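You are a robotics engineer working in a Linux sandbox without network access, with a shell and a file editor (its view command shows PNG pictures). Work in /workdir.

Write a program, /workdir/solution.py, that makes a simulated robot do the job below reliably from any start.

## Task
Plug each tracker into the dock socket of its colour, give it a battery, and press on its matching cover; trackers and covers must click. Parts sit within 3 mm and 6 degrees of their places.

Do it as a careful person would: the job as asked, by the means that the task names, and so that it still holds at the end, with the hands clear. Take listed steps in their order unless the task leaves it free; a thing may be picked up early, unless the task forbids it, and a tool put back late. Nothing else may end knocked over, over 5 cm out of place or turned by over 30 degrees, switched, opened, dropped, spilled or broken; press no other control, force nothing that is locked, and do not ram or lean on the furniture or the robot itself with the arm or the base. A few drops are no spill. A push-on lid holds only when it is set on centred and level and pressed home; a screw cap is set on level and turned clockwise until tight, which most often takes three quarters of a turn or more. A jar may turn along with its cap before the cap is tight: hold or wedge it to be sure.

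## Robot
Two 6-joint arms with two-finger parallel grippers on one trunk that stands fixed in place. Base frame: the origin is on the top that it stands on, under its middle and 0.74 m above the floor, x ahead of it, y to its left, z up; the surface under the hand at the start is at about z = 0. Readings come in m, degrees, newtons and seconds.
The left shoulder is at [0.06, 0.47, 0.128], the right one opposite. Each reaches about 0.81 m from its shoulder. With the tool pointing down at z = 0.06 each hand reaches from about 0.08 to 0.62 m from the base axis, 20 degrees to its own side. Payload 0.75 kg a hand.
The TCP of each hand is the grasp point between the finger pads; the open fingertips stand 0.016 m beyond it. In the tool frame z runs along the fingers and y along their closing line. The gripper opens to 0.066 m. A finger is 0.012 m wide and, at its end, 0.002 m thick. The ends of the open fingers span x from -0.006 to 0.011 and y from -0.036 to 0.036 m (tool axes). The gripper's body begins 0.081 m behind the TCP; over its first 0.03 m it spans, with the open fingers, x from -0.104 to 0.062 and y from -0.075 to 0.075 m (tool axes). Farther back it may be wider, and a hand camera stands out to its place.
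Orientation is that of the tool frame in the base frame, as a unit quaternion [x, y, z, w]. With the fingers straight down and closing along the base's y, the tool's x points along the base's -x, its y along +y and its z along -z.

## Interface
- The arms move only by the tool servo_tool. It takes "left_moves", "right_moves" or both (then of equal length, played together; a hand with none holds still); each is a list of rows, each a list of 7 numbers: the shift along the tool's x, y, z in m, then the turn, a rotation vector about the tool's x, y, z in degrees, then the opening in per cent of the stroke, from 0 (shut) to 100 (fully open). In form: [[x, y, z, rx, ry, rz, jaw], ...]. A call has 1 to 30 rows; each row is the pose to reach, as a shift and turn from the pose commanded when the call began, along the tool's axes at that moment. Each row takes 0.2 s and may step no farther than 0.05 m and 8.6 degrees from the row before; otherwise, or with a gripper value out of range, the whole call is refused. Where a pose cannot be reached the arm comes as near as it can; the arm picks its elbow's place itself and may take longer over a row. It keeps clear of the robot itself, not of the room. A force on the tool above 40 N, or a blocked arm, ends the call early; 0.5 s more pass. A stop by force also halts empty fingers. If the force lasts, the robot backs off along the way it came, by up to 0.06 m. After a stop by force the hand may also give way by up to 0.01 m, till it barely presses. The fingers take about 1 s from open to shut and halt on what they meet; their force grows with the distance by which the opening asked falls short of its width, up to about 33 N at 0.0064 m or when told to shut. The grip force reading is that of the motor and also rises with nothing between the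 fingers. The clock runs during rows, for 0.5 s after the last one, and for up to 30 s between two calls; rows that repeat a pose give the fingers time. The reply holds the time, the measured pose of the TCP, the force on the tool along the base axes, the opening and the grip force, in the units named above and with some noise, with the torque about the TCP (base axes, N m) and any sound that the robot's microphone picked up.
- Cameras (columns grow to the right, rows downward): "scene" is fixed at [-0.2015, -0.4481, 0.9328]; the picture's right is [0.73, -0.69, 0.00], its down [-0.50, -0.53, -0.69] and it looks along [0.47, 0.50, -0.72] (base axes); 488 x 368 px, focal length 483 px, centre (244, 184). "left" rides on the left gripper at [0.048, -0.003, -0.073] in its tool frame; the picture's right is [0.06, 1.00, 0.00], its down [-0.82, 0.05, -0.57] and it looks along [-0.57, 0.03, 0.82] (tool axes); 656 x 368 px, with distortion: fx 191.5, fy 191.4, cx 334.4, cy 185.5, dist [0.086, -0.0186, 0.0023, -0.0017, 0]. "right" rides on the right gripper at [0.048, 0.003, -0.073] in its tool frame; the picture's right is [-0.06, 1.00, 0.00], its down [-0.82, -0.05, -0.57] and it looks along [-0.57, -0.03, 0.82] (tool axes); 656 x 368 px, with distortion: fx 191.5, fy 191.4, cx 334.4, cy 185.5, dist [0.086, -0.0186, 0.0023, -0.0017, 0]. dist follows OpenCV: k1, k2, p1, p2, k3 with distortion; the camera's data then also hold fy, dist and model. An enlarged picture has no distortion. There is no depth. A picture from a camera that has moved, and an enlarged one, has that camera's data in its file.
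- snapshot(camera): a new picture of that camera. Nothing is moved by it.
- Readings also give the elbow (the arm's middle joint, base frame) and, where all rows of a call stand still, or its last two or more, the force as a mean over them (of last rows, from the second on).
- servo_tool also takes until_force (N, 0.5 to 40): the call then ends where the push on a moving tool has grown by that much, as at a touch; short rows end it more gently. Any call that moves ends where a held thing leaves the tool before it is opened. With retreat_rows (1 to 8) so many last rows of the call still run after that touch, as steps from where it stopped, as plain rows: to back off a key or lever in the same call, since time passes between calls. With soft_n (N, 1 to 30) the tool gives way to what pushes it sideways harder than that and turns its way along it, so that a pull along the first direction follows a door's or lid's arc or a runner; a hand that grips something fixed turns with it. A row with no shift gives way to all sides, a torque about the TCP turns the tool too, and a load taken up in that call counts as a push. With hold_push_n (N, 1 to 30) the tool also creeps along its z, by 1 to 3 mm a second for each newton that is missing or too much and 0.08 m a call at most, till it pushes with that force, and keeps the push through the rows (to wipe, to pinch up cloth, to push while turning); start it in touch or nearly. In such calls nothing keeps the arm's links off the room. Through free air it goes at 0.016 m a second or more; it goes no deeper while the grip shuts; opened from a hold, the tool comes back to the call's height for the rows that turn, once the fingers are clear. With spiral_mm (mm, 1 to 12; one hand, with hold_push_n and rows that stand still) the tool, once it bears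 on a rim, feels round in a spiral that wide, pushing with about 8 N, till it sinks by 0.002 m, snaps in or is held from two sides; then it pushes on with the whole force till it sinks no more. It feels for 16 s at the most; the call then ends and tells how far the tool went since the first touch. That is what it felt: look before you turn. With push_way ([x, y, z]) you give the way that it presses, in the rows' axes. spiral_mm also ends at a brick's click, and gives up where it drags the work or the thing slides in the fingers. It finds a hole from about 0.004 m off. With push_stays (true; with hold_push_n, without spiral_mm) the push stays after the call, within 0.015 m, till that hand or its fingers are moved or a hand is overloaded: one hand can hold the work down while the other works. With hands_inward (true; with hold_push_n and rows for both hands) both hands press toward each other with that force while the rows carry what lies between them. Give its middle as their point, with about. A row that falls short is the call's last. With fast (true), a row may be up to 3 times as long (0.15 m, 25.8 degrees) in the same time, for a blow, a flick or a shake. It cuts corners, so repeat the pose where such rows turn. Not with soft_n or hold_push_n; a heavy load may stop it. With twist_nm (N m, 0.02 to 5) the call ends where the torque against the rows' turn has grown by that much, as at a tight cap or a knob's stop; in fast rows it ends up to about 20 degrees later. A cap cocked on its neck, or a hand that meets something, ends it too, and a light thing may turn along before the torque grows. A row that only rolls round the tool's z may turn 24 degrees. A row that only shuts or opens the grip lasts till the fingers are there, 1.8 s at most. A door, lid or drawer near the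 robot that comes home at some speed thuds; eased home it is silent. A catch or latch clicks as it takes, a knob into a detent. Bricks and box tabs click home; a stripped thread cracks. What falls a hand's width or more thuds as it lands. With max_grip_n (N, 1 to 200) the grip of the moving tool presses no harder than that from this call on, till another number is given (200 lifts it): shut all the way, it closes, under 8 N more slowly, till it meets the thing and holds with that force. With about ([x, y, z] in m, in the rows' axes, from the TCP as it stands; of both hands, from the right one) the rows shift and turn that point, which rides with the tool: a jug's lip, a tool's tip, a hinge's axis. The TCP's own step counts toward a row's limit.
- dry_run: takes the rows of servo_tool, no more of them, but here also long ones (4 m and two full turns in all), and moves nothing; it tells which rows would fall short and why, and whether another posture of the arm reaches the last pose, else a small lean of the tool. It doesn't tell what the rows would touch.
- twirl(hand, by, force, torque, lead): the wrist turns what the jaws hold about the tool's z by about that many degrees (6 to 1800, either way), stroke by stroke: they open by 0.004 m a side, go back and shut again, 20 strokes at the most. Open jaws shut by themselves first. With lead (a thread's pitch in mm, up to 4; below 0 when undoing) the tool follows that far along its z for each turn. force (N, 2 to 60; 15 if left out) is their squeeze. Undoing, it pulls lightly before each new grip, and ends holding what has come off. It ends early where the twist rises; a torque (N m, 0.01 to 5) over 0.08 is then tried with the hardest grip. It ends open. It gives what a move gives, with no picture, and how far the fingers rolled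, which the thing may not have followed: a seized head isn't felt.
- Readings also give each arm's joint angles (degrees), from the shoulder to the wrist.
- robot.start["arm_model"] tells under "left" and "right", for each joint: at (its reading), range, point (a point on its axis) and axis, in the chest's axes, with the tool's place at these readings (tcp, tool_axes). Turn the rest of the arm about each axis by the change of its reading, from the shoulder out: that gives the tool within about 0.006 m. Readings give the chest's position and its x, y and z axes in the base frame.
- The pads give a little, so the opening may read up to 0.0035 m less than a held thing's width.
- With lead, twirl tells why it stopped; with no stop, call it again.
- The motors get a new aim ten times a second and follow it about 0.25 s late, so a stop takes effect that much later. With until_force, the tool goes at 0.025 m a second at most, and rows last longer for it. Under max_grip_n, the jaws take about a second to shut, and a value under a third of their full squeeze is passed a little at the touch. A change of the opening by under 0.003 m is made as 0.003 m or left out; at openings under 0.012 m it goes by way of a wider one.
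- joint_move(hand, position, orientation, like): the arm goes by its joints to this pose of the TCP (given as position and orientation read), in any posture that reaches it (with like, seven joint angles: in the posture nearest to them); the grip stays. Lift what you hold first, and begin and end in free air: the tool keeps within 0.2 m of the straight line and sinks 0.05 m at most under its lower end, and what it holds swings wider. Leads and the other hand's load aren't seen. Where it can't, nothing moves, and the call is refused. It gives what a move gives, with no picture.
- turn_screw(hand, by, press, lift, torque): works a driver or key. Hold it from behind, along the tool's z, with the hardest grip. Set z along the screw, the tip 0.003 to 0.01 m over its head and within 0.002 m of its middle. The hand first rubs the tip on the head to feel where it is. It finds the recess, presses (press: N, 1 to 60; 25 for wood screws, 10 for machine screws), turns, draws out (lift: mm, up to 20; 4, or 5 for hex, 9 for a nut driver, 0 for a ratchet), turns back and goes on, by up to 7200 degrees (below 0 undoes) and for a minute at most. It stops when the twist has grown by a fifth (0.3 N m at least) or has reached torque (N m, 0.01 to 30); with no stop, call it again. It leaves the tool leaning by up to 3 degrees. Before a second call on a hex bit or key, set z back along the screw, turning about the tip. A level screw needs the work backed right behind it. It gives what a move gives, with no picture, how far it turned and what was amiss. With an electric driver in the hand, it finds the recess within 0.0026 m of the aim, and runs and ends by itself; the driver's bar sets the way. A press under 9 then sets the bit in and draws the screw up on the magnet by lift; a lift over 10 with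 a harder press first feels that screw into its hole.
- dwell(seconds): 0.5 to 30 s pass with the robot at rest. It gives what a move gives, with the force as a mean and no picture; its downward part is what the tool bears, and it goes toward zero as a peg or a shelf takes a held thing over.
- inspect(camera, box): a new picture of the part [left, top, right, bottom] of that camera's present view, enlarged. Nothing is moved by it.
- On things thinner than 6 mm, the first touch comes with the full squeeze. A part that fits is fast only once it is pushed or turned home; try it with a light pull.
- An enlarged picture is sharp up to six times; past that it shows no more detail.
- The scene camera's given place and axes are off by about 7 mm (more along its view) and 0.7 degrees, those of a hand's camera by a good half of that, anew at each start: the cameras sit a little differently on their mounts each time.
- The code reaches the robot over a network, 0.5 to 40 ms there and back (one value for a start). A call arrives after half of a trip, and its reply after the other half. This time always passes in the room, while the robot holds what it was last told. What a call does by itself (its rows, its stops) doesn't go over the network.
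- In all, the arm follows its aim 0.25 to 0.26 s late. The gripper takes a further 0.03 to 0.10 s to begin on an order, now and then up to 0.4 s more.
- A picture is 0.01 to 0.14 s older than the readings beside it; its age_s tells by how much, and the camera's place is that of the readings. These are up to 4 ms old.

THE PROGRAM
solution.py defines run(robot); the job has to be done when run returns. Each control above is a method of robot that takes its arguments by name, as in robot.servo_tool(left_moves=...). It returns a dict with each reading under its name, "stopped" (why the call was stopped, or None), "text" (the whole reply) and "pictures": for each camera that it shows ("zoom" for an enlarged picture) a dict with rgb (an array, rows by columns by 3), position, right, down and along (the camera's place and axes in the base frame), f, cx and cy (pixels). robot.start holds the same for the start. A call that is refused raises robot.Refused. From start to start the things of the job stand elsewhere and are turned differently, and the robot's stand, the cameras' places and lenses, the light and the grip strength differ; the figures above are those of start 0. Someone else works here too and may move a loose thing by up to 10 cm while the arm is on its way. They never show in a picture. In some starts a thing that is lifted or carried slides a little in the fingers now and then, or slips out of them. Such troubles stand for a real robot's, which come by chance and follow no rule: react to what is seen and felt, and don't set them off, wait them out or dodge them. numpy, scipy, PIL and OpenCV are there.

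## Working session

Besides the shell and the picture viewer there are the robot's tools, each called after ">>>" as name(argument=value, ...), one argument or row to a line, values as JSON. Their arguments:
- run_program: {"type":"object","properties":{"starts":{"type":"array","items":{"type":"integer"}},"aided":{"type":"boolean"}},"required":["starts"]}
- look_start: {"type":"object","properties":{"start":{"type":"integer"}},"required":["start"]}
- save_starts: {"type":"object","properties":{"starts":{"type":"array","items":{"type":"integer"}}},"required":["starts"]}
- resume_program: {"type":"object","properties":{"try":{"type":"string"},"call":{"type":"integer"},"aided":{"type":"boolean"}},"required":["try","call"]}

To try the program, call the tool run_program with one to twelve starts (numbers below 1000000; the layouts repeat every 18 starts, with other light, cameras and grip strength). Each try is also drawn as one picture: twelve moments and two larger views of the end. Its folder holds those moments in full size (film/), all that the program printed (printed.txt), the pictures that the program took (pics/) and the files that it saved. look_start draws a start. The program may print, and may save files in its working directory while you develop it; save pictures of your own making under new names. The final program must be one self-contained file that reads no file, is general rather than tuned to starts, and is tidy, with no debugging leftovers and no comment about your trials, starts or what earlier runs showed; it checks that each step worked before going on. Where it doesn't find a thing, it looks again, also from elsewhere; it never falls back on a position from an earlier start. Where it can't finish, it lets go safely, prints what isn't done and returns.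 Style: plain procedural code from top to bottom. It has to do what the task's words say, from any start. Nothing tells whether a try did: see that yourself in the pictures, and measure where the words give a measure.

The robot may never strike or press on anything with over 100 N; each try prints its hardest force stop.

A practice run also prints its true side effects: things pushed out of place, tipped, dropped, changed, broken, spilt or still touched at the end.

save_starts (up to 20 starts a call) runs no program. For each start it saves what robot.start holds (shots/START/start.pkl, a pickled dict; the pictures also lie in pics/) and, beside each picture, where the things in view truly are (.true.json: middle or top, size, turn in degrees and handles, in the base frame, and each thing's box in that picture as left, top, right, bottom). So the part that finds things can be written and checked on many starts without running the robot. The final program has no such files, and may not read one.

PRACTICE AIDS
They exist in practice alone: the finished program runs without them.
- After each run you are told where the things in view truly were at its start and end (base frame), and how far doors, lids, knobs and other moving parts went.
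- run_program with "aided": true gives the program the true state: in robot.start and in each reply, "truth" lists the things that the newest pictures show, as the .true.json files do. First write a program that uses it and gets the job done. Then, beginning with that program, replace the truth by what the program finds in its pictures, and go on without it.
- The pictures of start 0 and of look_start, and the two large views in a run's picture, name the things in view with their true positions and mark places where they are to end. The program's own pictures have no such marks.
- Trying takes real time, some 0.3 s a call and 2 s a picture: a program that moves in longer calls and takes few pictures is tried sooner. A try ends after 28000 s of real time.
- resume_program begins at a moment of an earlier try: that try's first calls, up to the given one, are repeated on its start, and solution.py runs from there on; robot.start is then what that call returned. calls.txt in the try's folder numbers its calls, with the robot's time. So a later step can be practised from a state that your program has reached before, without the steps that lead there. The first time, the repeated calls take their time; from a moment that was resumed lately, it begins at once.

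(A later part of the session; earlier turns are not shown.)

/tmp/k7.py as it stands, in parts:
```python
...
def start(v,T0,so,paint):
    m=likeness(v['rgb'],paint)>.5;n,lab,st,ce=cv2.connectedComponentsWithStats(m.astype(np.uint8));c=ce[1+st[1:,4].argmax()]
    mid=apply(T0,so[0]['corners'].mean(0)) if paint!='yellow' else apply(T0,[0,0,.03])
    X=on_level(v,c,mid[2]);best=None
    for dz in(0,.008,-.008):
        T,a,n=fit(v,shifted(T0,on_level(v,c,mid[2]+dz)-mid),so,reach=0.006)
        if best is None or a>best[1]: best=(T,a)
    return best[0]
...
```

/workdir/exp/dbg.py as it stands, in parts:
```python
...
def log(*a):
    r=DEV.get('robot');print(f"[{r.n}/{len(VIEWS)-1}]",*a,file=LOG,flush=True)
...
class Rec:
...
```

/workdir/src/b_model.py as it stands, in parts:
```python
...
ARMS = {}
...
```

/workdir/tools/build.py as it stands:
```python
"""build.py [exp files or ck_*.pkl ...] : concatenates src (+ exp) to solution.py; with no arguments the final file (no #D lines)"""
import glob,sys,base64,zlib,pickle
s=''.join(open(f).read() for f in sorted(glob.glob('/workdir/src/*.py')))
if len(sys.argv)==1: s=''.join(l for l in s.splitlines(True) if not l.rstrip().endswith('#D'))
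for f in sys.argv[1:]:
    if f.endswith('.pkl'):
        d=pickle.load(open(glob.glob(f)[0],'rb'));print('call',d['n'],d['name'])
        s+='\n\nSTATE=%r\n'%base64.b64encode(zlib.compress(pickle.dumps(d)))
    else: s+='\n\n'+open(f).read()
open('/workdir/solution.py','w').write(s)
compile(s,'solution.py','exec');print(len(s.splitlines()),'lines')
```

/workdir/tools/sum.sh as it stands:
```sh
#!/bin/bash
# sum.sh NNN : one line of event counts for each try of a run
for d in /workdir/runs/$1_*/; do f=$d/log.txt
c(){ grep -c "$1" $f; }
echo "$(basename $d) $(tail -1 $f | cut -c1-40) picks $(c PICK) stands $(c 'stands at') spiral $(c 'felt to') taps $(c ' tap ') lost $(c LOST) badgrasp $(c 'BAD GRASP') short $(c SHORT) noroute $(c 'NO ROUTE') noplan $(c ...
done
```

>>> run_program(
  starts=[200,201,202,203,204,205,206,207,208,209,210,211],
)

```text
start 200: the program ran to its end; ended at 936 s after 947 calls; force stops 0; side effects: none; picture: runs/027_start200/film.png
truly, at the start (base frame, m): backup battery middle [0.33, -0.227, 0.016], turned 173.0 degrees; backup battery middle [0.202, 0.008, 0.016], turned -134.0 degrees; backup battery middle [0.269, -0.01, 0.016], turned 53.0 degrees; blue tracker middle [0.519, 0.319, 0.014], turned -122.0 degrees; blue tracker cover middle [0.197, 0.326, 0.013], turned -86.0 degrees; orange tracker middle [0.261, 0.146, 0.014], turned 55.0 degrees; orange tracker cover middle [0.396, 0.448, 0.013], turned -49.0 degrees; green tracker middle [0.175, 0.127, 0.014], turned 63.0 degrees; green tracker cover middle [0.222, 0.43, 0.013], turned 43.0 degrees; leaflet middle [0.586, -0.102, 0.133], turned -100.0 degrees; tracker holder middle [0.391, 0.245, 0.011], turned -87.0 degrees; battery holder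 middle [0.335, -0.3, 0.01], turned -90.0 degrees
truly, at the end (base frame, m): backup battery middle [0.335, 0.085, 0.062], turned 90.0 degrees; backup battery middle [0.335, -0.085, 0.062], turned -90.0 degrees; blue tracker middle [0.335, 0.085, 0.043], turned -90.0 degrees; blue tracker cover middle [0.335, 0.085, 0.071], turned 90.0 degrees; orange tracker middle [0.335, 0.0, 0.043], turned -90.0 degrees; orange tracker cover middle [0.335, 0.0, 0.071], turned 90.0 degrees; green tracker middle [0.335, -0.085, 0.043], turned -90.0 degrees; green tracker cover middle [0.335, -0.085, 0.071], turned -90.0 degrees; battery holder middle [0.335, -0.3, 0.01], turned -90.0 degrees; tracker holder middle [0.391, 0.245, 0.011], turned -87.0 degrees
All three trackers are plugged in, with battery and cover.

start 201: the program ran to its end; ended at 1026 s after 1012 calls; force stops 0; side effects: none; picture: runs/027_start201/film.png
truly, at the start (base frame, m): backup battery middle [0.418, -0.146, 0.016], turned 156.0 degrees; backup battery middle [0.162, 0.001, 0.016], turned -142.0 degrees; backup battery middle [0.249, -0.203, 0.016], turned 47.0 degrees; blue tracker middle [0.42, 0.16, 0.014], turned -59.0 degrees; blue tracker cover middle [0.437, 0.345, 0.013], turned -159.0 degrees; orange tracker middle [0.398, -0.041, 0.014], turned -107.0 degrees; orange tracker cover middle [0.209, 0.043, 0.013], turned -94.0 degrees; green tracker middle [0.211, 0.146, 0.014], turned -147.0 degrees; green tracker cover middle [0.076, 0.26, 0.013], turned -92.0 degrees; tracker holder middle [0.285, 0.235, 0.011], turned -90.0 degrees; leaflet middle [0.581, 0.01, 0.133], turned -91.0 degrees; battery holder middle [0.285, -0.3, 0.01], turned -90.0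 degrees
truly, at the end (base frame, m): backup battery middle [0.285, 0.0, 0.062], turned -90.0 degrees; blue tracker middle [0.285, 0.085, 0.043], turned -90.0 degrees; blue tracker cover middle [0.285, 0.085, 0.071], turned 89.0 degrees; orange tracker middle [0.285, 0.0, 0.043], turned -90.0 degrees; orange tracker cover middle [0.285, 0.0, 0.071], turned 90.0 degrees; green tracker middle [0.285, -0.085, 0.043], turned -90.0 degrees; green tracker cover middle [0.285, -0.085, 0.071], turned 90.0 degrees; battery holder middle [0.285, -0.3, 0.01], turned -90.0 degrees; tracker holder middle [0.285, 0.235, 0.011], turned -90.0 degrees
All three trackers are plugged in, with battery and cover.

start 202: the program ran to its end; ended at 1052 s after 1047 calls; force stops 1, the hardest at 40 N; side effects: none; picture: runs/027_start202/film.png
truly, at the start (base frame, m): backup battery middle [0.426, -0.119, 0.016], turned -91.0 degrees; backup battery middle [0.136, -0.101, 0.016], turned -39.0 degrees; backup battery middle [0.457, 0.062, 0.016], turned -43.0 degrees; blue tracker middle [0.232, -0.036, 0.014], turned -75.0 degrees; blue tracker cover middle [0.413, 0.128, 0.013], turned 174.0 degrees; orange tracker middle [0.277, 0.448, 0.014], turned -60.0 degrees; orange tracker cover middle [0.448, 0.202, 0.013], turned 39.0 degrees; green tracker middle [0.493, 0.306, 0.014], turned -174.0 degrees; green tracker cover middle [0.167, 0.154, 0.013], turned -134.0 degrees; tracker holder middle [0.335, 0.285, 0.011], turned -90.0 degrees; battery holder middle [0.335, -0.25, 0.01], turned -90.0 degrees; leaflet middle [0.604, 0.037, 0.133], turned -86.0 degrees
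truly, at the end (base frame, m): backup battery middle [0.335, 0.05, 0.062], turned 89.0 degrees; backup battery middle [0.335, 0.135, 0.062], turned -90.0 degrees; blue tracker middle [0.335, 0.135, 0.043], turned -90.0 degrees; blue tracker cover middle [0.335, 0.135, 0.071], turned -90.0 degrees; orange tracker middle [0.335, 0.05, 0.043], turned -91.0 degrees; orange tracker cover middle [0.335, 0.05, 0.071], turned -91.0 degrees; green tracker middle [0.335, -0.035, 0.043], turned -90.0 degrees; green tracker cover middle [0.335, -0.035, 0.071], turned 89.0 degrees; tracker holder middle [0.335, 0.285, 0.011], turned -90.0 degrees; battery holder middle [0.335, -0.25, 0.01], turned -90.0 degrees
All three trackers are plugged in, with battery and cover.

start 203: the program ran to its end; ended at 960 s after 983 calls; force stops 0; side effects: none; picture: runs/027_start203/film.png
truly, at the start (base frame, m): backup battery middle [0.137, -0.335, 0.016], turned 111.0 degrees; backup battery middle [0.318, -0.187, 0.016], turned 129.0 degrees; backup battery middle [0.281, -0.143, 0.016], turned 152.0 degrees; blue tracker middle [0.392, 0.401, 0.014], turned 80.0 degrees; blue tracker cover middle [0.281, 0.36, 0.013], turned 24.0 degrees; orange tracker middle [0.433, 0.1, 0.014], turned 32.0 degrees; orange tracker cover middle [0.483, 0.206, 0.013], turned -126.0 degrees; green tracker middle [0.438, -0.033, 0.014], turned -165.0 degrees; green tracker cover middle [0.149, 0.01, 0.013], turned 6.0 degrees; battery holder middle [0.335, -0.3, 0.01], turned -90.0 degrees; tracker holder middle [0.335, 0.235, 0.011], turned -90.0 degrees; leaflet middle [0.63, 0.042, 0.133], turned -89.0 degrees
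truly, at the end (base frame, m): backup battery middle [0.335, 0.0, 0.062], turned -90.0 degrees; backup battery middle [0.335, -0.085, 0.062], turned -90.0 degrees; blue tracker middle [0.335, 0.085, 0.043], turned -90.0 degrees; blue tracker cover middle [0.335, 0.085, 0.071], turned -90.0 degrees; orange tracker middle [0.335, 0.0, 0.043], turned -90.0 degrees; orange tracker cover middle [0.335, 0.0, 0.071], turned -90.0 degrees; green tracker middle [0.335, -0.085, 0.043], turned -90.0 degrees; green tracker cover middle [0.335, -0.085, 0.071], turned -90.0 degrees; battery holder middle [0.335, -0.3, 0.01], turned -90.0 degrees; tracker holder middle [0.335, 0.235, 0.011], turned -90.0 degrees
All three trackers are plugged in, with battery and cover.

start 204: the program ran to its end; ended at 1000 s after 1047 calls; force stops 0; side effects: none; picture: runs/027_start204/film.png
truly, at the start (base frame, m): backup battery middle [0.405, -0.237, 0.016], turned -149.0 degrees; backup battery middle [0.327, -0.211, 0.016], turned -178.0 degrees; backup battery middle [0.203, -0.15, 0.016], turned 141.0 degrees; blue tracker middle [0.18, -0.017, 0.014], turned 18.0 degrees; blue tracker cover middle [0.118, 0.129, 0.013], turned -123.0 degrees; orange tracker middle [0.431, 0.324, 0.014], turned -157.0 degrees; orange tracker cover middle [0.079, 0.227, 0.013], turned -113.0 degrees; green tracker middle [0.366, 0.375, 0.014], turned -101.0 degrees; green tracker cover middle [0.408, 0.014, 0.013], turned 149.0 degrees; tracker holder middle [0.285, 0.235, 0.011], turned -90.0 degrees; leaflet middle [0.569, 0.023, 0.133], turned -91.0 degrees; battery holder middle [0.285, -0.3, 0.01], turned -90.0 degrees
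truly, at the end (base frame, m): backup battery middle [0.285, -0.085, 0.062], turned -90.0 degrees; backup battery middle [0.285, 0.085, 0.062], turned -90.0 degrees; blue tracker middle [0.285, 0.085, 0.043], turned -90.0 degrees; blue tracker cover middle [0.285, 0.085, 0.071], turned 90.0 degrees; orange tracker middle [0.285, 0.0, 0.043], turned -90.0 degrees; orange tracker cover middle [0.285, 0.0, 0.071], turned 90.0 degrees; green tracker middle [0.285, -0.085, 0.043], turned -90.0 degrees; green tracker cover middle [0.285, -0.085, 0.071], turned -90.0 degrees; battery holder middle [0.285, -0.3, 0.01], turned -90.0 degrees; tracker holder middle [0.285, 0.235, 0.011], turned -90.0 degrees
All three trackers are plugged in, with battery and cover.

start 205: the program ran to its end; ended at 1018 s after 1021 calls; force stops 1, the hardest at 40 N; side effects: none; picture: runs/027_start205/film.png
truly, at the start (base frame, m): backup battery middle [0.478, -0.311, 0.016], turned -173.0 degrees; backup battery middle [0.408, -0.293, 0.016], turned -124.0 degrees; backup battery middle [0.339, -0.219, 0.016], turned 85.0 degrees; blue tracker middle [0.423, 0.349, 0.014], turned -76.0 degrees; blue tracker cover middle [0.28, 0.43, 0.013], turned -112.0 degrees; orange tracker middle [0.409, 0.052, 0.014], turned 109.0 degrees; orange tracker cover middle [0.356, 0.306, 0.013], turned -75.0 degrees; green tracker middle [0.204, 0.38, 0.014], turned 65.0 degrees; green tracker cover middle [0.56, 0.256, 0.013], turned -3.0 degrees; tracker holder middle [0.285, 0.185, 0.011], turned -90.0 degrees; leaflet middle [0.553, -0.037, 0.133], turned -90.0 degrees; battery holder middle [0.285, -0.35, 0.01], turned -90.0 degrees
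truly, at the end (base frame, m): blue tracker middle [0.285, 0.035, 0.043], turned -90.0 degrees; blue tracker cover middle [0.285, 0.035, 0.071], turned 91.0 degrees; orange tracker middle [0.285, -0.05, 0.043], turned -90.0 degrees; orange tracker cover middle [0.285, -0.05, 0.071], turned -90.0 degrees; green tracker middle [0.285, -0.135, 0.043], turned -90.0 degrees; green tracker cover middle [0.285, -0.135, 0.071], turned 90.0 degrees; battery holder middle [0.285, -0.35, 0.01], turned -90.0 degrees; tracker holder middle [0.285, 0.185, 0.011], turned -90.0 degrees
truly, parts that move: ticket machine cover turns from 0 (shut) to 105 (open) degrees: -0 at the start, -0 to -0 on the way, -0 at the end; desk phone message key slides from 0 (shut) to 2 (open) mm: -0 at the start, -0 to -0 on the way, -0 at the end; monitor arm turns from -25 (shut) to 20 (open) degrees: -0 at the start, -0 to -0 on the way, -0 at the end
All three trackers are plugged in, with battery and cover.

start 206: the program ran to its end; ended at 975 s after 1018 calls; force stops 0; side effects: none; picture: runs/027_start206/film.png
truly, at the start (base frame, m): backup battery middle [0.412, -0.217, 0.016], turned -118.0 degrees; backup battery middle [0.139, -0.199, 0.016], turned -102.0 degrees; backup battery middle [0.297, -0.375, 0.016], turned 13.0 degrees; blue tracker middle [0.222, 0.479, 0.014], turned -142.0 degrees; blue tracker cover middle [0.381, 0.16, 0.013], turned -78.0 degrees; orange tracker middle [0.206, -0.008, 0.014], turned 89.0 degrees; orange tracker cover middle [0.437, 0.503, 0.013], turned -145.0 degrees; green tracker middle [0.438, 0.009, 0.014], turned -125.0 degrees; green tracker cover middle [0.206, 0.393, 0.013], turned 126.0 degrees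; tracker holder middle [0.285, 0.285, 0.011], turned -90.0 degrees; battery holder middle [0.285, -0.25, 0.01], turned -90.0 degrees; leaflet middle [0.577, 0.134, 0.133], turned -90.0 degrees
truly, at the end (base frame, m): backup battery middle [0.285, 0.135, 0.062], turned 90.0 degrees; blue tracker middle [0.285, 0.135, 0.043], turned -90.0 degrees; blue tracker cover middle [0.285, 0.135, 0.071], turned 90.0 degrees; orange tracker middle [0.285, 0.05, 0.043], turned -90.0 degrees; orange tracker cover middle [0.285, 0.05, 0.071], turned 90.0 degrees; green tracker middle [0.285, -0.035, 0.043], turned -90.0 degrees; green tracker cover middle [0.285, -0.035, 0.071], turned 90.0 degrees; tracker holder middle [0.285, 0.285, 0.011], turned -90.0 degrees; battery holder middle [0.285, -0.25, 0.01], turned -90.0 degrees
All three trackers are plugged in, with battery and cover.

start 207: the program ran to its end; ended at 833 s after 854 calls; force stops 0; side effects: none; picture: runs/027_start207/film.png
truly, at the start (base frame, m): backup battery middle [0.106, -0.076, 0.016], turned 133.0 degrees; backup battery middle [0.349, -0.383, 0.016], turned 71.0 degrees; backup battery middle [0.247, -0.231, 0.016], turned 145.0 degrees; blue tracker middle [0.379, 0.221, 0.014], turned -168.0 degrees; blue tracker cover middle [0.321, 0.075, 0.013], turned 166.0 degrees; orange tracker middle [0.229, 0.17, 0.014], turned -178.0 degrees; orange tracker cover middle [0.207, 0.415, 0.013], turned -66.0 degrees; green tracker middle [0.354, 0.144, 0.014], turned -14.0 degrees; green tracker cover middle [0.048, 0.257, 0.013], turned -34.0 degrees; tracker holder middle [0.232, 0.238, 0.011], turned -93.0 degrees; leaflet middle [0.526, -0.065, 0.133],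 turned -90.0 degrees; battery holder middle [0.235, -0.3, 0.01], turned -90.0 degrees
truly, at the end (base frame, m): blue tracker middle [0.235, 0.085, 0.043], turned -90.0 degrees; blue tracker cover middle [0.235, 0.085, 0.071], turned 90.0 degrees; orange tracker middle [0.235, 0.0, 0.043], turned -90.0 degrees; orange tracker cover middle [0.235, 0.0, 0.071], turned 90.0 degrees; green tracker middle [0.235, -0.085, 0.043], turned -90.0 degrees; green tracker cover middle [0.235, -0.085, 0.071], turned 90.0 degrees; battery holder middle [0.235, -0.3, 0.01], turned -90.0 degrees; tracker holder middle [0.232, 0.238, 0.011], turned -93.0 degrees
truly, parts that move: monitor arm turns from -25 (shut) to 20 (open) degrees: -0 at the start, -0 to -0 on the way, -0 at the end
All three trackers are plugged in, with battery and cover.

start 208: the program ran to its end; ended at 1047 s after 1060 calls; force stops 1, the hardest at 40 N; side effects: none; picture: runs/027_start208/film.png
truly, at the start (base frame, m): backup battery middle [0.302, -0.412, 0.016], turned 130.0 degrees; backup battery middle [0.258, -0.226, 0.016], turned -135.0 degrees; backup battery middle [0.394, -0.15, 0.016], turned 44.0 degrees; blue tracker middle [0.204, 0.399, 0.014], turned 17.0 degrees; blue tracker cover middle [0.296, 0.378, 0.013], turned -1.0 degrees; orange tracker middle [0.477, 0.249, 0.014], turned -101.0 degrees; orange tracker cover middle [0.165, 0.099, 0.013], turned 29.0 degrees; green tracker middle [0.188, -0.001, 0.014], turned 146.0 degrees; green tracker cover middle [0.226, 0.105, 0.013], turned 92.0 degrees; tracker holder middle [0.348, 0.237, 0.011], turned -104.0 degrees; battery holder middle [0.335, -0.3, 0.01], turned -90.0 degrees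; leaflet middle [0.614, -0.041, 0.133], turned -90.0 degrees
truly, at the end (base frame, m): backup battery middle [0.335, 0.0, 0.062], turned 90.0 degrees; backup battery middle [0.335, 0.085, 0.062], turned -90.0 degrees; blue tracker middle [0.335, 0.085, 0.043], turned -90.0 degrees; blue tracker cover middle [0.335, 0.085, 0.071], turned 90.0 degrees; orange tracker middle [0.335, 0.0, 0.043], turned -90.0 degrees; orange tracker cover middle [0.335, 0.0, 0.071], turned -90.0 degrees; green tracker middle [0.335, -0.085, 0.043], turned -90.0 degrees; green tracker cover middle [0.335, -0.085, 0.071], turned -90.0 degrees; battery holder middle [0.335, -0.3, 0.01], turned -90.0 degrees; tracker holder middle [0.348, 0.237, 0.011], turned -104.0 degrees
All three trackers are plugged in, with battery and cover.

start 209: the program ran to its end; ended at 1153 s after 1129 calls; force stops 0; side effects: none; picture: runs/027_start209/film.png
truly, at the start (base frame, m): backup battery middle [0.32, -0.261, 0.016], turned -167.0 degrees; backup battery middle [0.361, -0.033, 0.016], turned 121.0 degrees; backup battery middle [0.436, -0.23, 0.016], turned -93.0 degrees; blue tracker middle [0.438, 0.119, 0.014], turned -7.0 degrees; blue tracker cover middle [0.436, 0.282, 0.013], turned 65.0 degrees; orange tracker middle [0.132, 0.203, 0.014], turned -53.0 degrees; orange tracker cover middle [0.333, 0.369, 0.013], turned 177.0 degrees; green tracker middle [0.146, -0.046, 0.014], turned 71.0 degrees; green tracker cover middle [0.14, 0.031, 0.013], turned 168.0 degrees; tracker holder middle [0.285, 0.185, 0.011], turned -90.0 degrees; leaflet middle [0.579, -0.038, 0.133], turned -89.0 degrees; battery holder middle [0.285, -0.35, 0.01], turned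 -90.0 degrees
truly, at the end (base frame, m): backup battery middle [0.285, -0.135, 0.062], turned -90.0 degrees; backup battery middle [0.285, 0.035, 0.062], turned -90.0 degrees; backup battery middle [0.285, -0.05, 0.062], turned 90.0 degrees; blue tracker middle [0.285, 0.035, 0.043], turned -90.0 degrees; blue tracker cover middle [0.285, 0.035, 0.071], turned -90.0 degrees; orange tracker middle [0.285, -0.05, 0.043], turned -90.0 degrees; orange tracker cover middle [0.285, -0.05, 0.071], turned 89.0 degrees; green tracker middle [0.285, -0.135, 0.043], turned -90.0 degrees; green tracker cover middle [0.285, -0.135, 0.071], turned -90.0 degrees; battery holder middle [0.285, -0.35, 0.01], turned -90.0 degrees; tracker holder middle [0.285, 0.185, 0.011], turned -90.0 degrees
truly, parts that move: ticket machine cover turns from 0 (shut) to 105 (open) degrees: -0 at the start, -0 to -0 on the way, -0 at the end; desk phone message key slides from 0 (shut) to 2 (open) mm: -0 at the start, -0 to -0 on the way, -0 at the end; desk phone hold key slides from 0 (shut) to 2 (open) mm: -0 at the start, -0 to -0 on the way, -0 at the end
All three trackers are plugged in, with battery and cover.

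start 210: the program ran to its end; ended at 950 s after 948 calls; force stops 0; side effects: none; picture: runs/027_start210/film.png
truly, at the start (base frame, m): backup battery middle [0.185, -0.23, 0.016], turned 38.0 degrees; backup battery middle [0.23, -0.156, 0.016], turned -48.0 degrees; backup battery middle [0.355, -0.233, 0.016], turned -147.0 degrees; blue tracker middle [0.177, 0.284, 0.014], turned -32.0 degrees; blue tracker cover middle [0.472, 0.357, 0.013], turned 69.0 degrees; orange tracker middle [0.427, 0.064, 0.014], turned 67.0 degrees; orange tracker cover middle [0.044, 0.241, 0.013], turned 163.0 degrees; green tracker middle [0.173, 0.024, 0.014], turned -99.0 degrees; green tracker cover middle [0.257, 0.336, 0.013], turned -103.0 degrees; leaflet middle [0.581, -0.008, 0.133], turned -89.0 degrees; tracker holder middle [0.335, 0.235, 0.011], turned -90.0 degrees; battery holder middle [0.335, -0.3, 0.01], turned -90.0 degrees
truly, at the end (base frame, m): blue tracker middle [0.335, 0.085, 0.043], turned -90.0 degrees; blue tracker cover middle [0.335, 0.085, 0.071], turned -90.0 degrees; orange tracker middle [0.335, 0.0, 0.043], turned -90.0 degrees; orange tracker cover middle [0.335, 0.0, 0.071], turned 90.0 degrees; green tracker middle [0.335, -0.085, 0.043], turned -90.0 degrees; green tracker cover middle [0.335, -0.085, 0.071], turned 90.0 degrees; battery holder middle [0.335, -0.3, 0.01], turned -90.0 degrees; tracker holder middle [0.335, 0.235, 0.011], turned -90.0 degrees
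All three trackers are plugged in, with battery and cover.

start 211: the program ran to its end; ended at 1224 s after 1219 calls; force stops 0; side effects: none; picture: runs/027_start211/film.png
truly, at the start (base frame, m): backup battery middle [0.419, -0.357, 0.016], turned -46.0 degrees; backup battery middle [0.339, -0.127, 0.016], turned 16.0 degrees; backup battery middle [0.463, -0.241, 0.016], turned 114.0 degrees; blue tracker middle [0.136, 0.326, 0.014], turned -164.0 degrees; blue tracker cover middle [0.507, 0.333, 0.013], turned -112.0 degrees; orange tracker middle [0.356, 0.21, 0.014], turned 53.0 degrees; orange tracker cover middle [0.385, 0.041, 0.013], turned -127.0 degrees; green tracker middle [0.183, 0.185, 0.014], turned 46.0 degrees; green tracker cover middle [0.167, 0.013, 0.013], turned 93.0 degrees; battery holder middle [0.285, -0.25, 0.01], turned -90.0 degrees; leaflet middle [0.574, 0.05, 0.133], turned -90.0 degrees; tracker holder middle [0.285, 0.285, 0.011], turned -90.0 degrees
truly, at the end (base frame, m): backup battery middle [0.285, -0.035, 0.062], turned 90.0 degrees; backup battery middle [0.285, 0.05, 0.062], turned -90.0 degrees; backup battery middle [0.285, 0.135, 0.062], turned -90.0 degrees; blue tracker middle [0.285, 0.135, 0.043], turned -90.0 degrees; blue tracker cover middle [0.285, 0.135, 0.071], turned 90.0 degrees; orange tracker middle [0.285, 0.05, 0.043], turned -90.0 degrees; orange tracker cover middle [0.285, 0.05, 0.071], turned 90.0 degrees; green tracker middle [0.285, -0.035, 0.043], turned -90.0 degrees; green tracker cover middle [0.285, -0.035, 0.071], turned -90.0 degrees; tracker holder middle [0.285, 0.285, 0.011], turned -90.0 degrees; battery holder middle [0.285, -0.25, 0.01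], turned -90.0 degrees
truly, parts that move: monitor arm turns from -25 (shut) to 20 (open) degrees: -0 at the start, -0 to -0 on the way, -0 at the end
All three trackers are plugged in, with battery and cover.
```

```bash
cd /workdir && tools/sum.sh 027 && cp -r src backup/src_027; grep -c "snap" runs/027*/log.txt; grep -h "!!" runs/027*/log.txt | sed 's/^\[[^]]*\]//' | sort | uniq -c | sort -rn
```

```text
027_start200 [947/159] real 1345 cpu 132 picks 16 stands 6 spiral 3 taps 3 lost 0 badgrasp 0 short 0 noroute 0 noplan 0 fstop 0 seated 9 | All three trackers are plugged in, with battery an
027_start201 [1012/173] real 1431 cpu 135 picks 16 stands 8 spiral 6 taps 4 lost 0 badgrasp 0 short 0 noroute 0 noplan 0 fstop 0 seated 10 | All three trackers are plugged in, with battery an
027_start202 [1047/163] real 1443 cpu 134 picks 14 stands 9 spiral 8 taps 17 lost 0 badgrasp 0 short 0 noroute 0 noplan 0 fstop 1 seated 9 | All three trackers are plugged in, with battery an
027_start203 [983/168] real 1336 cpu 135 picks 16 stands 6 spiral 2 taps 3 lost 0 badgrasp 0 short 0 noroute 0 noplan 0 fstop 0 seated 9 | All three trackers are plugged in, with battery an
027_start204 [1047/166] real 1423 cpu 150 picks 15 stands 7 spiral 3 taps 8 lost 0 badgrasp 0 short 0 noroute 0 noplan 0 fstop 0 seated 10 | All three trackers are plugged in, with battery an
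027_start205 [1021/165] real 1419 cpu 133 picks 15 stands 7 spiral 4 taps 9 lost 0 badgrasp 0 short 0 noroute 0 noplan 0 fstop 1 seated 9 | All three trackers are plugged in, with battery an
027_start206 [1018/176] real 1412 cpu 150 picks 17 stands 6 spiral 2 taps 3 lost 0 badgrasp 0 short 0 noroute 0 noplan 0 fstop 0 seated 9 | All three trackers are plugged in, with battery an
027_start207 [854/147] real 1227 cpu 119 picks 13 stands 6 spiral 2 taps 4 lost 0 badgrasp 0 short 0 noroute 0 noplan 0 fstop 0 seated 9 | All three trackers are plugged in, with battery an
027_start208 [1060/172] real 1419 cpu 138 picks 15 stands 7 spiral 4 taps 3 lost 0 badgrasp 0 short 0 noroute 0 noplan 0 fstop 1 seated 9 | All three trackers are plugged in, with battery an
027_start209 [1129/188] real 1574 cpu 178 picks 21 stands 7 spiral 5 taps 3 lost 0 badgrasp 0 short 0 noroute 0 noplan 0 fstop 0 seated 9 | All three trackers are plugged in, with battery an
027_start210 [948/166] real 1369 cpu 167 picks 16 stands 6 spiral 2 taps 3 lost 0 badgrasp 0 short 0 noroute 0 noplan 0 fstop 0 seated 9 | All three trackers are plugged in, with battery an
027_start211 [1219/176] real 1598 cpu 134 picks 17 stands 7 spiral 5 taps 11 lost 0 badgrasp 0 short 0 noroute 0 noplan 0 fstop 0 seated 9 | All three trackers are plugged in, with battery an
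runs/027_start200/log.txt:6
runs/027_start201/log.txt:6
runs/027_start202/log.txt:6
runs/027_start203/log.txt:6
runs/027_start204/log.txt:6
runs/027_start205/log.txt:6
runs/027_start206/log.txt:6
runs/027_start207/log.txt:6
runs/027_start208/log.txt:6
runs/027_start209/log.txt:6
runs/027_start210/log.txt:6
runs/027_start211/log.txt:6
     43  !! snap
     29  !! snap it sank and bears again, or is held from two 
     13  !! it sank and bears again, or is held from two 
      3  !! the force on the tool passed its limit at 40 
```

View /workdir/runs/027_start210/film.png

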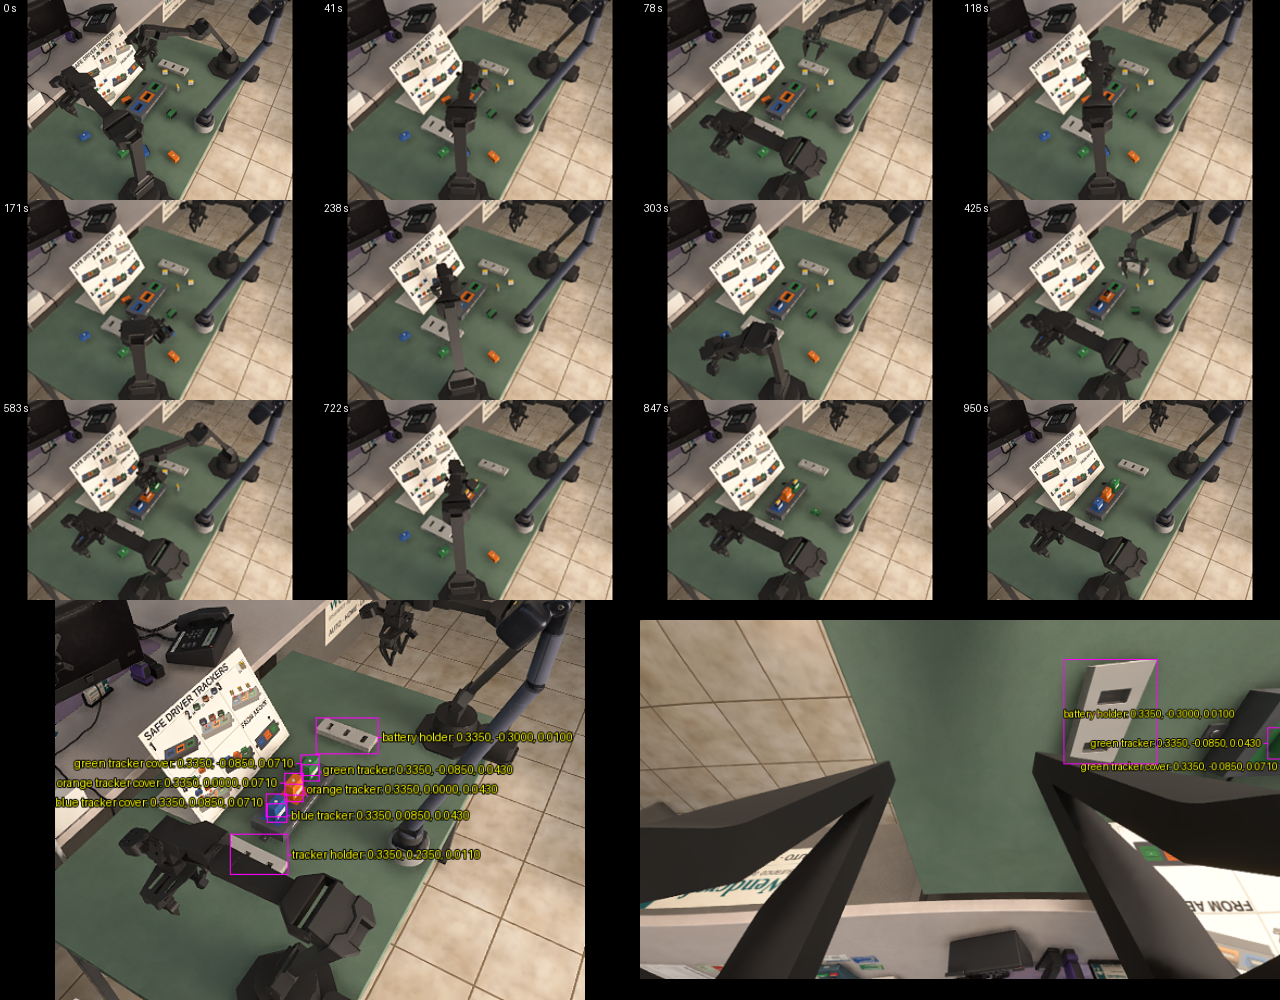

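```bash
cd /workdir && cat > exp/drop.py <<'EOF'
import random
_orig=Rec.__getattr__
def _ga(s,k):
    g=_orig(s,k)
    if k!='servo_tool': return g
    def h(**a):
        if 'rng' not in DEV: DEV['rng']=random.Random(int(s.start['pictures']['scene']['rgb'].astype(int).sum()));DEV['drops']=0
        hand='left' if 'left_moves' in a else 'right';rows=a[hand+'_moves'];arm=ARMS[hand];rng=DEV['rng']
        names=[f.name for f in traceback.extract_stack()]
        ok='travel' in names or ('rise' in names and 'pick' in names)
        if arm['held'] and ok and rows[-1][6]==0 and len(rows)>=4 and DEV['drops']<3 and rng.random()<0.09:
            n=rng.randint(2,len(rows)-1);DEV['drops']+=1
            g(**{hand+'_moves':rows[:n]})
            g(**{hand+'_moves':[[0]*6+[min(100,(arm['width']+0.008)/0.00066)]]})
            r=dict(g(**{hand+'_moves':[[0]*6+[0]]}));r['stopped']='slip'
            log('INJECT DROP',arm['held']['kind'],arm['held']['colour'],'travel' in names,np.round(r[hand+'_position'],3))
            return r
        return g(**a)
    return h
Rec.__getattr__=_ga
EOF
python3 tools/build.py exp/dbg.py exp/drop.py
```

```text
1765 lines
```

>>> run_program(
  starts=[300,301,302,303,304,305,306,307],
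  aided=true,
)

```text
start 300: the program ran to its end; ended at 1470 s after 1437 calls; force stops 1, the hardest at 40 N; side effects: none; picture: runs/028_start300/film.png
truly, at the start (base frame, m): backup battery middle [0.185, -0.23, 0.016], turned 38.0 degrees; backup battery middle [0.23, -0.156, 0.016], turned -48.0 degrees; backup battery middle [0.355, -0.233, 0.016], turned -147.0 degrees; blue tracker middle [0.177, 0.284, 0.014], turned -32.0 degrees; blue tracker cover middle [0.472, 0.357, 0.013], turned 69.0 degrees; orange tracker middle [0.427, 0.064, 0.014], turned 67.0 degrees; orange tracker cover middle [0.044, 0.241, 0.013], turned 163.0 degrees; green tracker cover middle [0.257, 0.336, 0.013], turned -103.0 degrees; tracker holder middle [0.335, 0.235, 0.011], turned -90.0 degrees; leaflet middle [0.581, -0.008, 0.133], turned -89.0 degrees; battery holder middle [0.335, -0.3, 0.01], turned -90.0 degrees
truly, at the end (base frame, m): backup battery middle [0.335, 0.085, 0.062], turned -90.0 degrees; backup battery middle [0.335, 0.0, 0.062], turned -90.0 degrees; blue tracker middle [0.335, 0.085, 0.043], turned -90.0 degrees; blue tracker cover middle [0.335, 0.085, 0.071], turned -90.0 degrees; orange tracker middle [0.335, 0.0, 0.043], turned -90.0 degrees; orange tracker cover middle [0.335, 0.0, 0.071], turned -90.0 degrees; green tracker middle [0.335, -0.085, 0.043], turned -90.0 degrees; green tracker cover middle [0.335, -0.085, 0.071], turned 90.0 degrees; battery holder middle [0.335, -0.3, 0.01], turned -90.0 degrees; tracker holder middle [0.335, 0.236, 0.011], turned -90.0 degrees
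All three trackers are plugged in, with battery and cover.

start 301: the program ran to its end; ended at 1157 s after 1164 calls; force stops 0; side effects: none; picture: runs/028_start301/film.png
truly, at the start (base frame, m): backup battery middle [0.419, -0.357, 0.016], turned -46.0 degrees; backup battery middle [0.339, -0.127, 0.016], turned 16.0 degrees; backup battery middle [0.463, -0.241, 0.016], turned 114.0 degrees; blue tracker middle [0.136, 0.326, 0.014], turned -164.0 degrees; blue tracker cover middle [0.507, 0.333, 0.013], turned -112.0 degrees; orange tracker middle [0.356, 0.21, 0.014], turned 53.0 degrees; orange tracker cover middle [0.385, 0.041, 0.013], turned -127.0 degrees; green tracker middle [0.183, 0.185, 0.014], turned 46.0 degrees; green tracker cover middle [0.167, 0.013, 0.013], turned 93.0 degrees; battery holder middle [0.285, -0.25, 0.01], turned -90.0 degrees; tracker holder middle [0.285, 0.285, 0.011], turned -90.0 degrees; leaflet middle [0.574, 0.05, 0.133], turned -90.0 degrees
truly, at the end (base frame, m): backup battery middle [0.285, -0.035, 0.062], turned -90.0 degrees; backup battery middle [0.285, 0.05, 0.062], turned -90.0 degrees; backup battery middle [0.285, 0.135, 0.062], turned -90.0 degrees; blue tracker middle [0.285, 0.135, 0.043], turned -90.0 degrees; blue tracker cover middle [0.285, 0.135, 0.071], turned 91.0 degrees; orange tracker middle [0.285, 0.05, 0.043], turned -90.0 degrees; orange tracker cover middle [0.285, 0.05, 0.071], turned 90.0 degrees; green tracker middle [0.285, -0.035, 0.043], turned -90.0 degrees; green tracker cover middle [0.285, -0.035, 0.071], turned -90.0 degrees; tracker holder middle [0.285, 0.285, 0.011], turned -90.0 degrees; battery holder middle [0.285, -0.25, 0.01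], turned -90.0 degrees
All three trackers are plugged in, with battery and cover.

start 302: the program ran to its end; ended at 1572 s after 1449 calls; force stops 1, the hardest at 41 N; side effects: none; picture: runs/028_start302/film.png
truly, at the start (base frame, m): backup battery middle [0.421, -0.066, 0.016], turned -37.0 degrees; backup battery middle [0.441, -0.162, 0.016], turned 97.0 degrees; backup battery middle [0.406, -0.279, 0.016], turned 144.0 degrees; blue tracker middle [0.185, -0.009, 0.014], turned 119.0 degrees; blue tracker cover middle [0.385, 0.016, 0.013], turned 27.0 degrees; orange tracker middle [0.434, 0.252, 0.014], turned -148.0 degrees; orange tracker cover middle [0.15, 0.173, 0.013], turned 68.0 degrees; green tracker middle [0.427, 0.107, 0.014], turned -76.0 degrees; green tracker cover middle [0.239, 0.358, 0.013], turned -36.0 degrees; tracker holder middle [0.303, 0.15, 0.011], turned -95.0 degrees; leaflet middle [0.574, -0.05, 0.133], turned -90.0 degrees; battery holder middle [0.285, -0.35, 0.01], turned -90.0 degrees
truly, at the end (base frame, m): backup battery middle [0.285, -0.135, 0.062], turned -90.0 degrees; backup battery middle [0.285, -0.05, 0.062], turned -90.0 degrees; backup battery middle [0.285, 0.035, 0.062], turned 90.0 degrees; blue tracker middle [0.285, 0.035, 0.043], turned -90.0 degrees; blue tracker cover middle [0.285, 0.035, 0.071], turned -90.0 degrees; orange tracker middle [0.285, -0.05, 0.043], turned -90.0 degrees; orange tracker cover middle [0.285, -0.05, 0.071], turned -90.0 degrees; green tracker middle [0.285, -0.135, 0.043], turned -90.0 degrees; green tracker cover middle [0.285, -0.135, 0.071], turned 90.0 degrees; battery holder middle [0.285, -0.35, 0.01], turned -90.0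 degrees; tracker holder middle [0.301, 0.15, 0.011], turned -96.0 degrees
All three trackers are plugged in, with battery and cover.

start 303: the program ran to its end; ended at 1443 s after 1371 calls; force stops 1, the hardest at 40 N; side effects: none; picture: runs/028_start303/film.png
truly, at the start (base frame, m): backup battery middle [0.468, -0.245, 0.016], turned -149.0 degrees; backup battery middle [0.428, -0.038, 0.016], turned -112.0 degrees; backup battery middle [0.281, -0.389, 0.016], turned -162.0 degrees; blue tracker middle [0.294, 0.369, 0.014], turned 158.0 degrees; blue tracker cover middle [0.511, 0.345, 0.013], turned 25.0 degrees; orange tracker middle [0.421, 0.04, 0.014], turned 165.0 degrees; orange tracker cover middle [0.375, 0.399, 0.013], turned 113.0 degrees; green tracker middle [0.192, 0.39, 0.014], turned -121.0 degrees; green tracker cover middle [0.148, 0.26, 0.013], turned 74.0 degrees; leaflet middle [0.611, -0.083, 0.133], turned -90.0 degrees; tracker holder middle [0.335, 0.235, 0.011], turned -90.0 degrees; battery holder middle [0.335, -0.3, 0.01], turned -90.0 degrees
truly, at the end (base frame, m): backup battery middle [0.335, 0.0, 0.062], turned -90.0 degrees; backup battery middle [0.409, -0.067, 0.006], turned -3.0 degrees; blue tracker middle [0.335, 0.085, 0.043], turned -90.0 degrees; blue tracker cover middle [0.511, 0.345, 0.013], turned 25.0 degrees; orange tracker middle [0.335, 0.0, 0.043], turned -90.0 degrees; orange tracker cover middle [0.335, 0.0, 0.071], turned -90.0 degrees; green tracker middle [0.335, -0.085, 0.043], turned -90.0 degrees; green tracker cover middle [0.335, -0.085, 0.071], turned 90.0 degrees; battery holder middle [0.335, -0.3, 0.01], turned -90.0 degrees; tracker holder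 middle [0.335, 0.235, 0.011], turned -90.0 degrees
Not done: blue battery, blue cover

start 304: the program ran to its end; ended at 1276 s after 1307 calls; force stops 0; side effects: none; picture: runs/028_start304/film.png
truly, at the start (base frame, m): backup battery middle [0.146, -0.111, 0.016], turned -144.0 degrees; backup battery middle [0.335, -0.214, 0.016], turned 139.0 degrees; backup battery middle [0.421, -0.434, 0.016], turned 145.0 degrees; blue tracker middle [0.215, 0.349, 0.014], turned -6.0 degrees; blue tracker cover middle [0.47, 0.382, 0.013], turned -20.0 degrees; orange tracker middle [0.375, -0.087, 0.014], turned -155.0 degrees; orange tracker cover middle [0.305, 0.438, 0.013], turned 61.0 degrees; green tracker middle [0.357, 0.136, 0.014], turned 172.0 degrees; green tracker cover middle [0.188, 0.072, 0.013], turned 66.0 degrees; tracker holder middle [0.321, 0.203, 0.011], turned -91.0 degrees; leaflet middle [0.574, -0.05, 0.133], turned -90.0 degrees; battery holder middle [0.285, -0.35, 0.01], turned -90.0 degrees
truly, at the end (base frame, m): backup battery middle [0.285, 0.035, 0.062], turned -89.0 degrees; blue tracker middle [0.285, 0.035, 0.043], turned -90.0 degrees; blue tracker cover middle [0.285, 0.035, 0.071], turned 90.0 degrees; orange tracker middle [0.285, -0.05, 0.043], turned -90.0 degrees; orange tracker cover middle [0.285, -0.05, 0.071], turned -90.0 degrees; green tracker middle [0.285, -0.135, 0.043], turned -90.0 degrees; green tracker cover middle [0.285, -0.135, 0.071], turned -90.0 degrees; battery holder middle [0.285, -0.35, 0.01], turned -90.0 degrees; tracker holder middle [0.321, 0.204, 0.011], turned -91.0 degrees
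truly, parts that move: ticket machine cover turns from 0 (shut) to 105 (open) degrees: -0 at the start, -0 to -0 on the way, -0 at the end; desk phone message key slides from 0 (shut) to 2 (open) mm: -0 at the start, -0 to -0 on the way, -0 at the end
All three trackers are plugged in, with battery and cover.

start 305: the program ran to its end; ended at 1222 s after 1257 calls; force stops 2, the hardest at 52 N; side effects: none; picture: runs/028_start305/film.png
truly, at the start (base frame, m): backup battery middle [0.348, -0.247, 0.016], turned 81.0 degrees; backup battery middle [0.186, -0.277, 0.016], turned 137.0 degrees; backup battery middle [0.212, -0.23, 0.016], turned -171.0 degrees; blue tracker middle [0.115, 0.113, 0.014], turned 123.0 degrees; blue tracker cover middle [0.436, 0.335, 0.013], turned 35.0 degrees; orange tracker middle [0.162, 0.26, 0.014], turned -105.0 degrees; orange tracker cover middle [0.363, 0.086, 0.013], turned -81.0 degrees; green tracker middle [0.173, -0.089, 0.014], turned -121.0 degrees; green tracker cover middle [0.082, 0.3, 0.013], turned 123.0 degrees; tracker holder middle [0.23, 0.176, 0.011], turned -92.0 degrees; leaflet middle [0.526, 0.017, 0.133], turned -81.0 degrees; battery holder middle [0.285, -0.35, 0.01], turned -90.0 degrees
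truly, at the end (base frame, m): backup battery middle [0.285, 0.035, 0.062], turned 90.0 degrees; blue tracker middle [0.285, 0.035, 0.043], turned -90.0 degrees; blue tracker cover middle [0.285, 0.035, 0.071], turned -90.0 degrees; orange tracker middle [0.285, -0.05, 0.043], turned -90.0 degrees; orange tracker cover middle [0.285, -0.05, 0.071], turned -90.0 degrees; green tracker middle [0.285, -0.135, 0.043], turned -90.0 degrees; green tracker cover middle [0.285, -0.135, 0.071], turned -90.0 degrees; battery holder middle [0.285, -0.35, 0.01], turned -90.0 degrees; tracker holder middle [0.23, 0.176, 0.011], turned -92.0 degrees
All three trackers are plugged in, with battery and cover.

start 306: the program ran to its end; ended at 1265 s after 1229 calls; force stops 0; side effects: none; picture: runs/028_start306/film.png
truly, at the start (base frame, m): backup battery middle [0.123, -0.024, 0.016], turned 138.0 degrees; backup battery middle [0.249, 0.08, 0.016], turned -56.0 degrees; backup battery middle [0.483, -0.245, 0.016], turned -105.0 degrees; blue tracker middle [0.205, 0.171, 0.014], turned -24.0 degrees; blue tracker cover middle [0.332, 0.531, 0.013], turned 31.0 degrees; orange tracker middle [0.425, 0.485, 0.014], turned 156.0 degrees; orange tracker cover middle [0.556, 0.308, 0.013], turned 81.0 degrees; green tracker middle [0.186, 0.358, 0.014], turned -170.0 degrees; green tracker cover middle [0.283, 0.465, 0.013], turned 12.0 degrees; tracker holder middle [0.335, 0.285, 0.011], turned -90.0 degrees; battery holder middle [0.335, -0.25, 0.01], turned -90.0 degrees; leaflet middle [0.599, 0.029, 0.133], turned -86.0 degrees
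truly, at the end (base frame, m): backup battery middle [0.335, 0.05, 0.062], turned 90.0 degrees; backup battery middle [0.335, -0.035, 0.062], turned -90.0 degrees; blue tracker middle [0.335, 0.135, 0.043], turned -90.0 degrees; blue tracker cover middle [0.335, 0.135, 0.071], turned -91.0 degrees; orange tracker middle [0.335, 0.05, 0.043], turned -90.0 degrees; orange tracker cover middle [0.335, 0.05, 0.071], turned -90.0 degrees; green tracker middle [0.335, -0.035, 0.043], turned -90.0 degrees; green tracker cover middle [0.335, -0.035, 0.071], turned -90.0 degrees; tracker holder middle [0.335, 0.285, 0.011], turned -90.0 degrees; battery holder middle [0.335, -0.25, 0.01], turned -90.0 degrees
truly, parts that move: monitor arm turns from -25 (shut) to 20 (open) degrees: -0 at the start, -0 to -0 on the way, -0 at the end
All three trackers are plugged in, with battery and cover.

start 307: the program ran to its end; ended at 1677 s after 1455 calls; force stops 1, the hardest at 40 N; side effects: none; picture: runs/028_start307/film.png
truly, at the start (base frame, m): backup battery middle [0.18, -0.295, 0.016], turned -22.0 degrees; backup battery middle [0.119, -0.079, 0.016], turned 164.0 degrees; backup battery middle [0.242, -0.426, 0.016], turned 80.0 degrees; blue tracker middle [0.479, 0.148, 0.014], turned -99.0 degrees; blue tracker cover middle [0.476, 0.216, 0.013], turned -28.0 degrees; orange tracker middle [0.194, 0.111, 0.014], turned -122.0 degrees; orange tracker cover middle [0.392, 0.284, 0.013], turned -113.0 degrees; green tracker middle [0.185, -0.116, 0.014], turned -33.0 degrees; green tracker cover middle [0.186, 0.241, 0.013], turned -81.0 degrees; tracker holder middle [0.325, 0.177, 0.011], turned -89.0 degrees; battery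 holder middle [0.335, -0.35, 0.01], turned -90.0 degrees; leaflet middle [0.596, -0.131, 0.133], turned -86.0 degrees
truly, at the end (base frame, m): backup battery middle [0.335, -0.051, 0.062], turned 90.0 degrees; backup battery middle [0.322, -0.093, 0.05], turned -95.0 degrees; backup battery middle [0.335, -0.135, 0.062], turned -90.0 degrees; blue tracker middle [0.335, 0.035, 0.043], turned -90.0 degrees; blue tracker cover middle [0.476, 0.216, 0.013], turned -28.0 degrees; orange tracker middle [0.335, -0.05, 0.043], turned -90.0 degrees; orange tracker cover middle [0.335, -0.05, 0.071], turned 90.0 degrees; green tracker middle [0.335, -0.135, 0.043], turned -90.0 degrees; green tracker cover middle [0.335, -0.135, 0.071], turned 90.0 degrees; battery holder middle [0.335, -0.35, 0.01], turned -90.0 degrees; tracker holder middle [0.325, 0.177, 0.011], turned -89.0 degrees
truly, parts that move: ticket machine cover turns from 0 (shut) to 105 (open) degrees: -0 at the start, -0 to -0 on the way, -0 at the end
Not done: blue battery, blue cover
```

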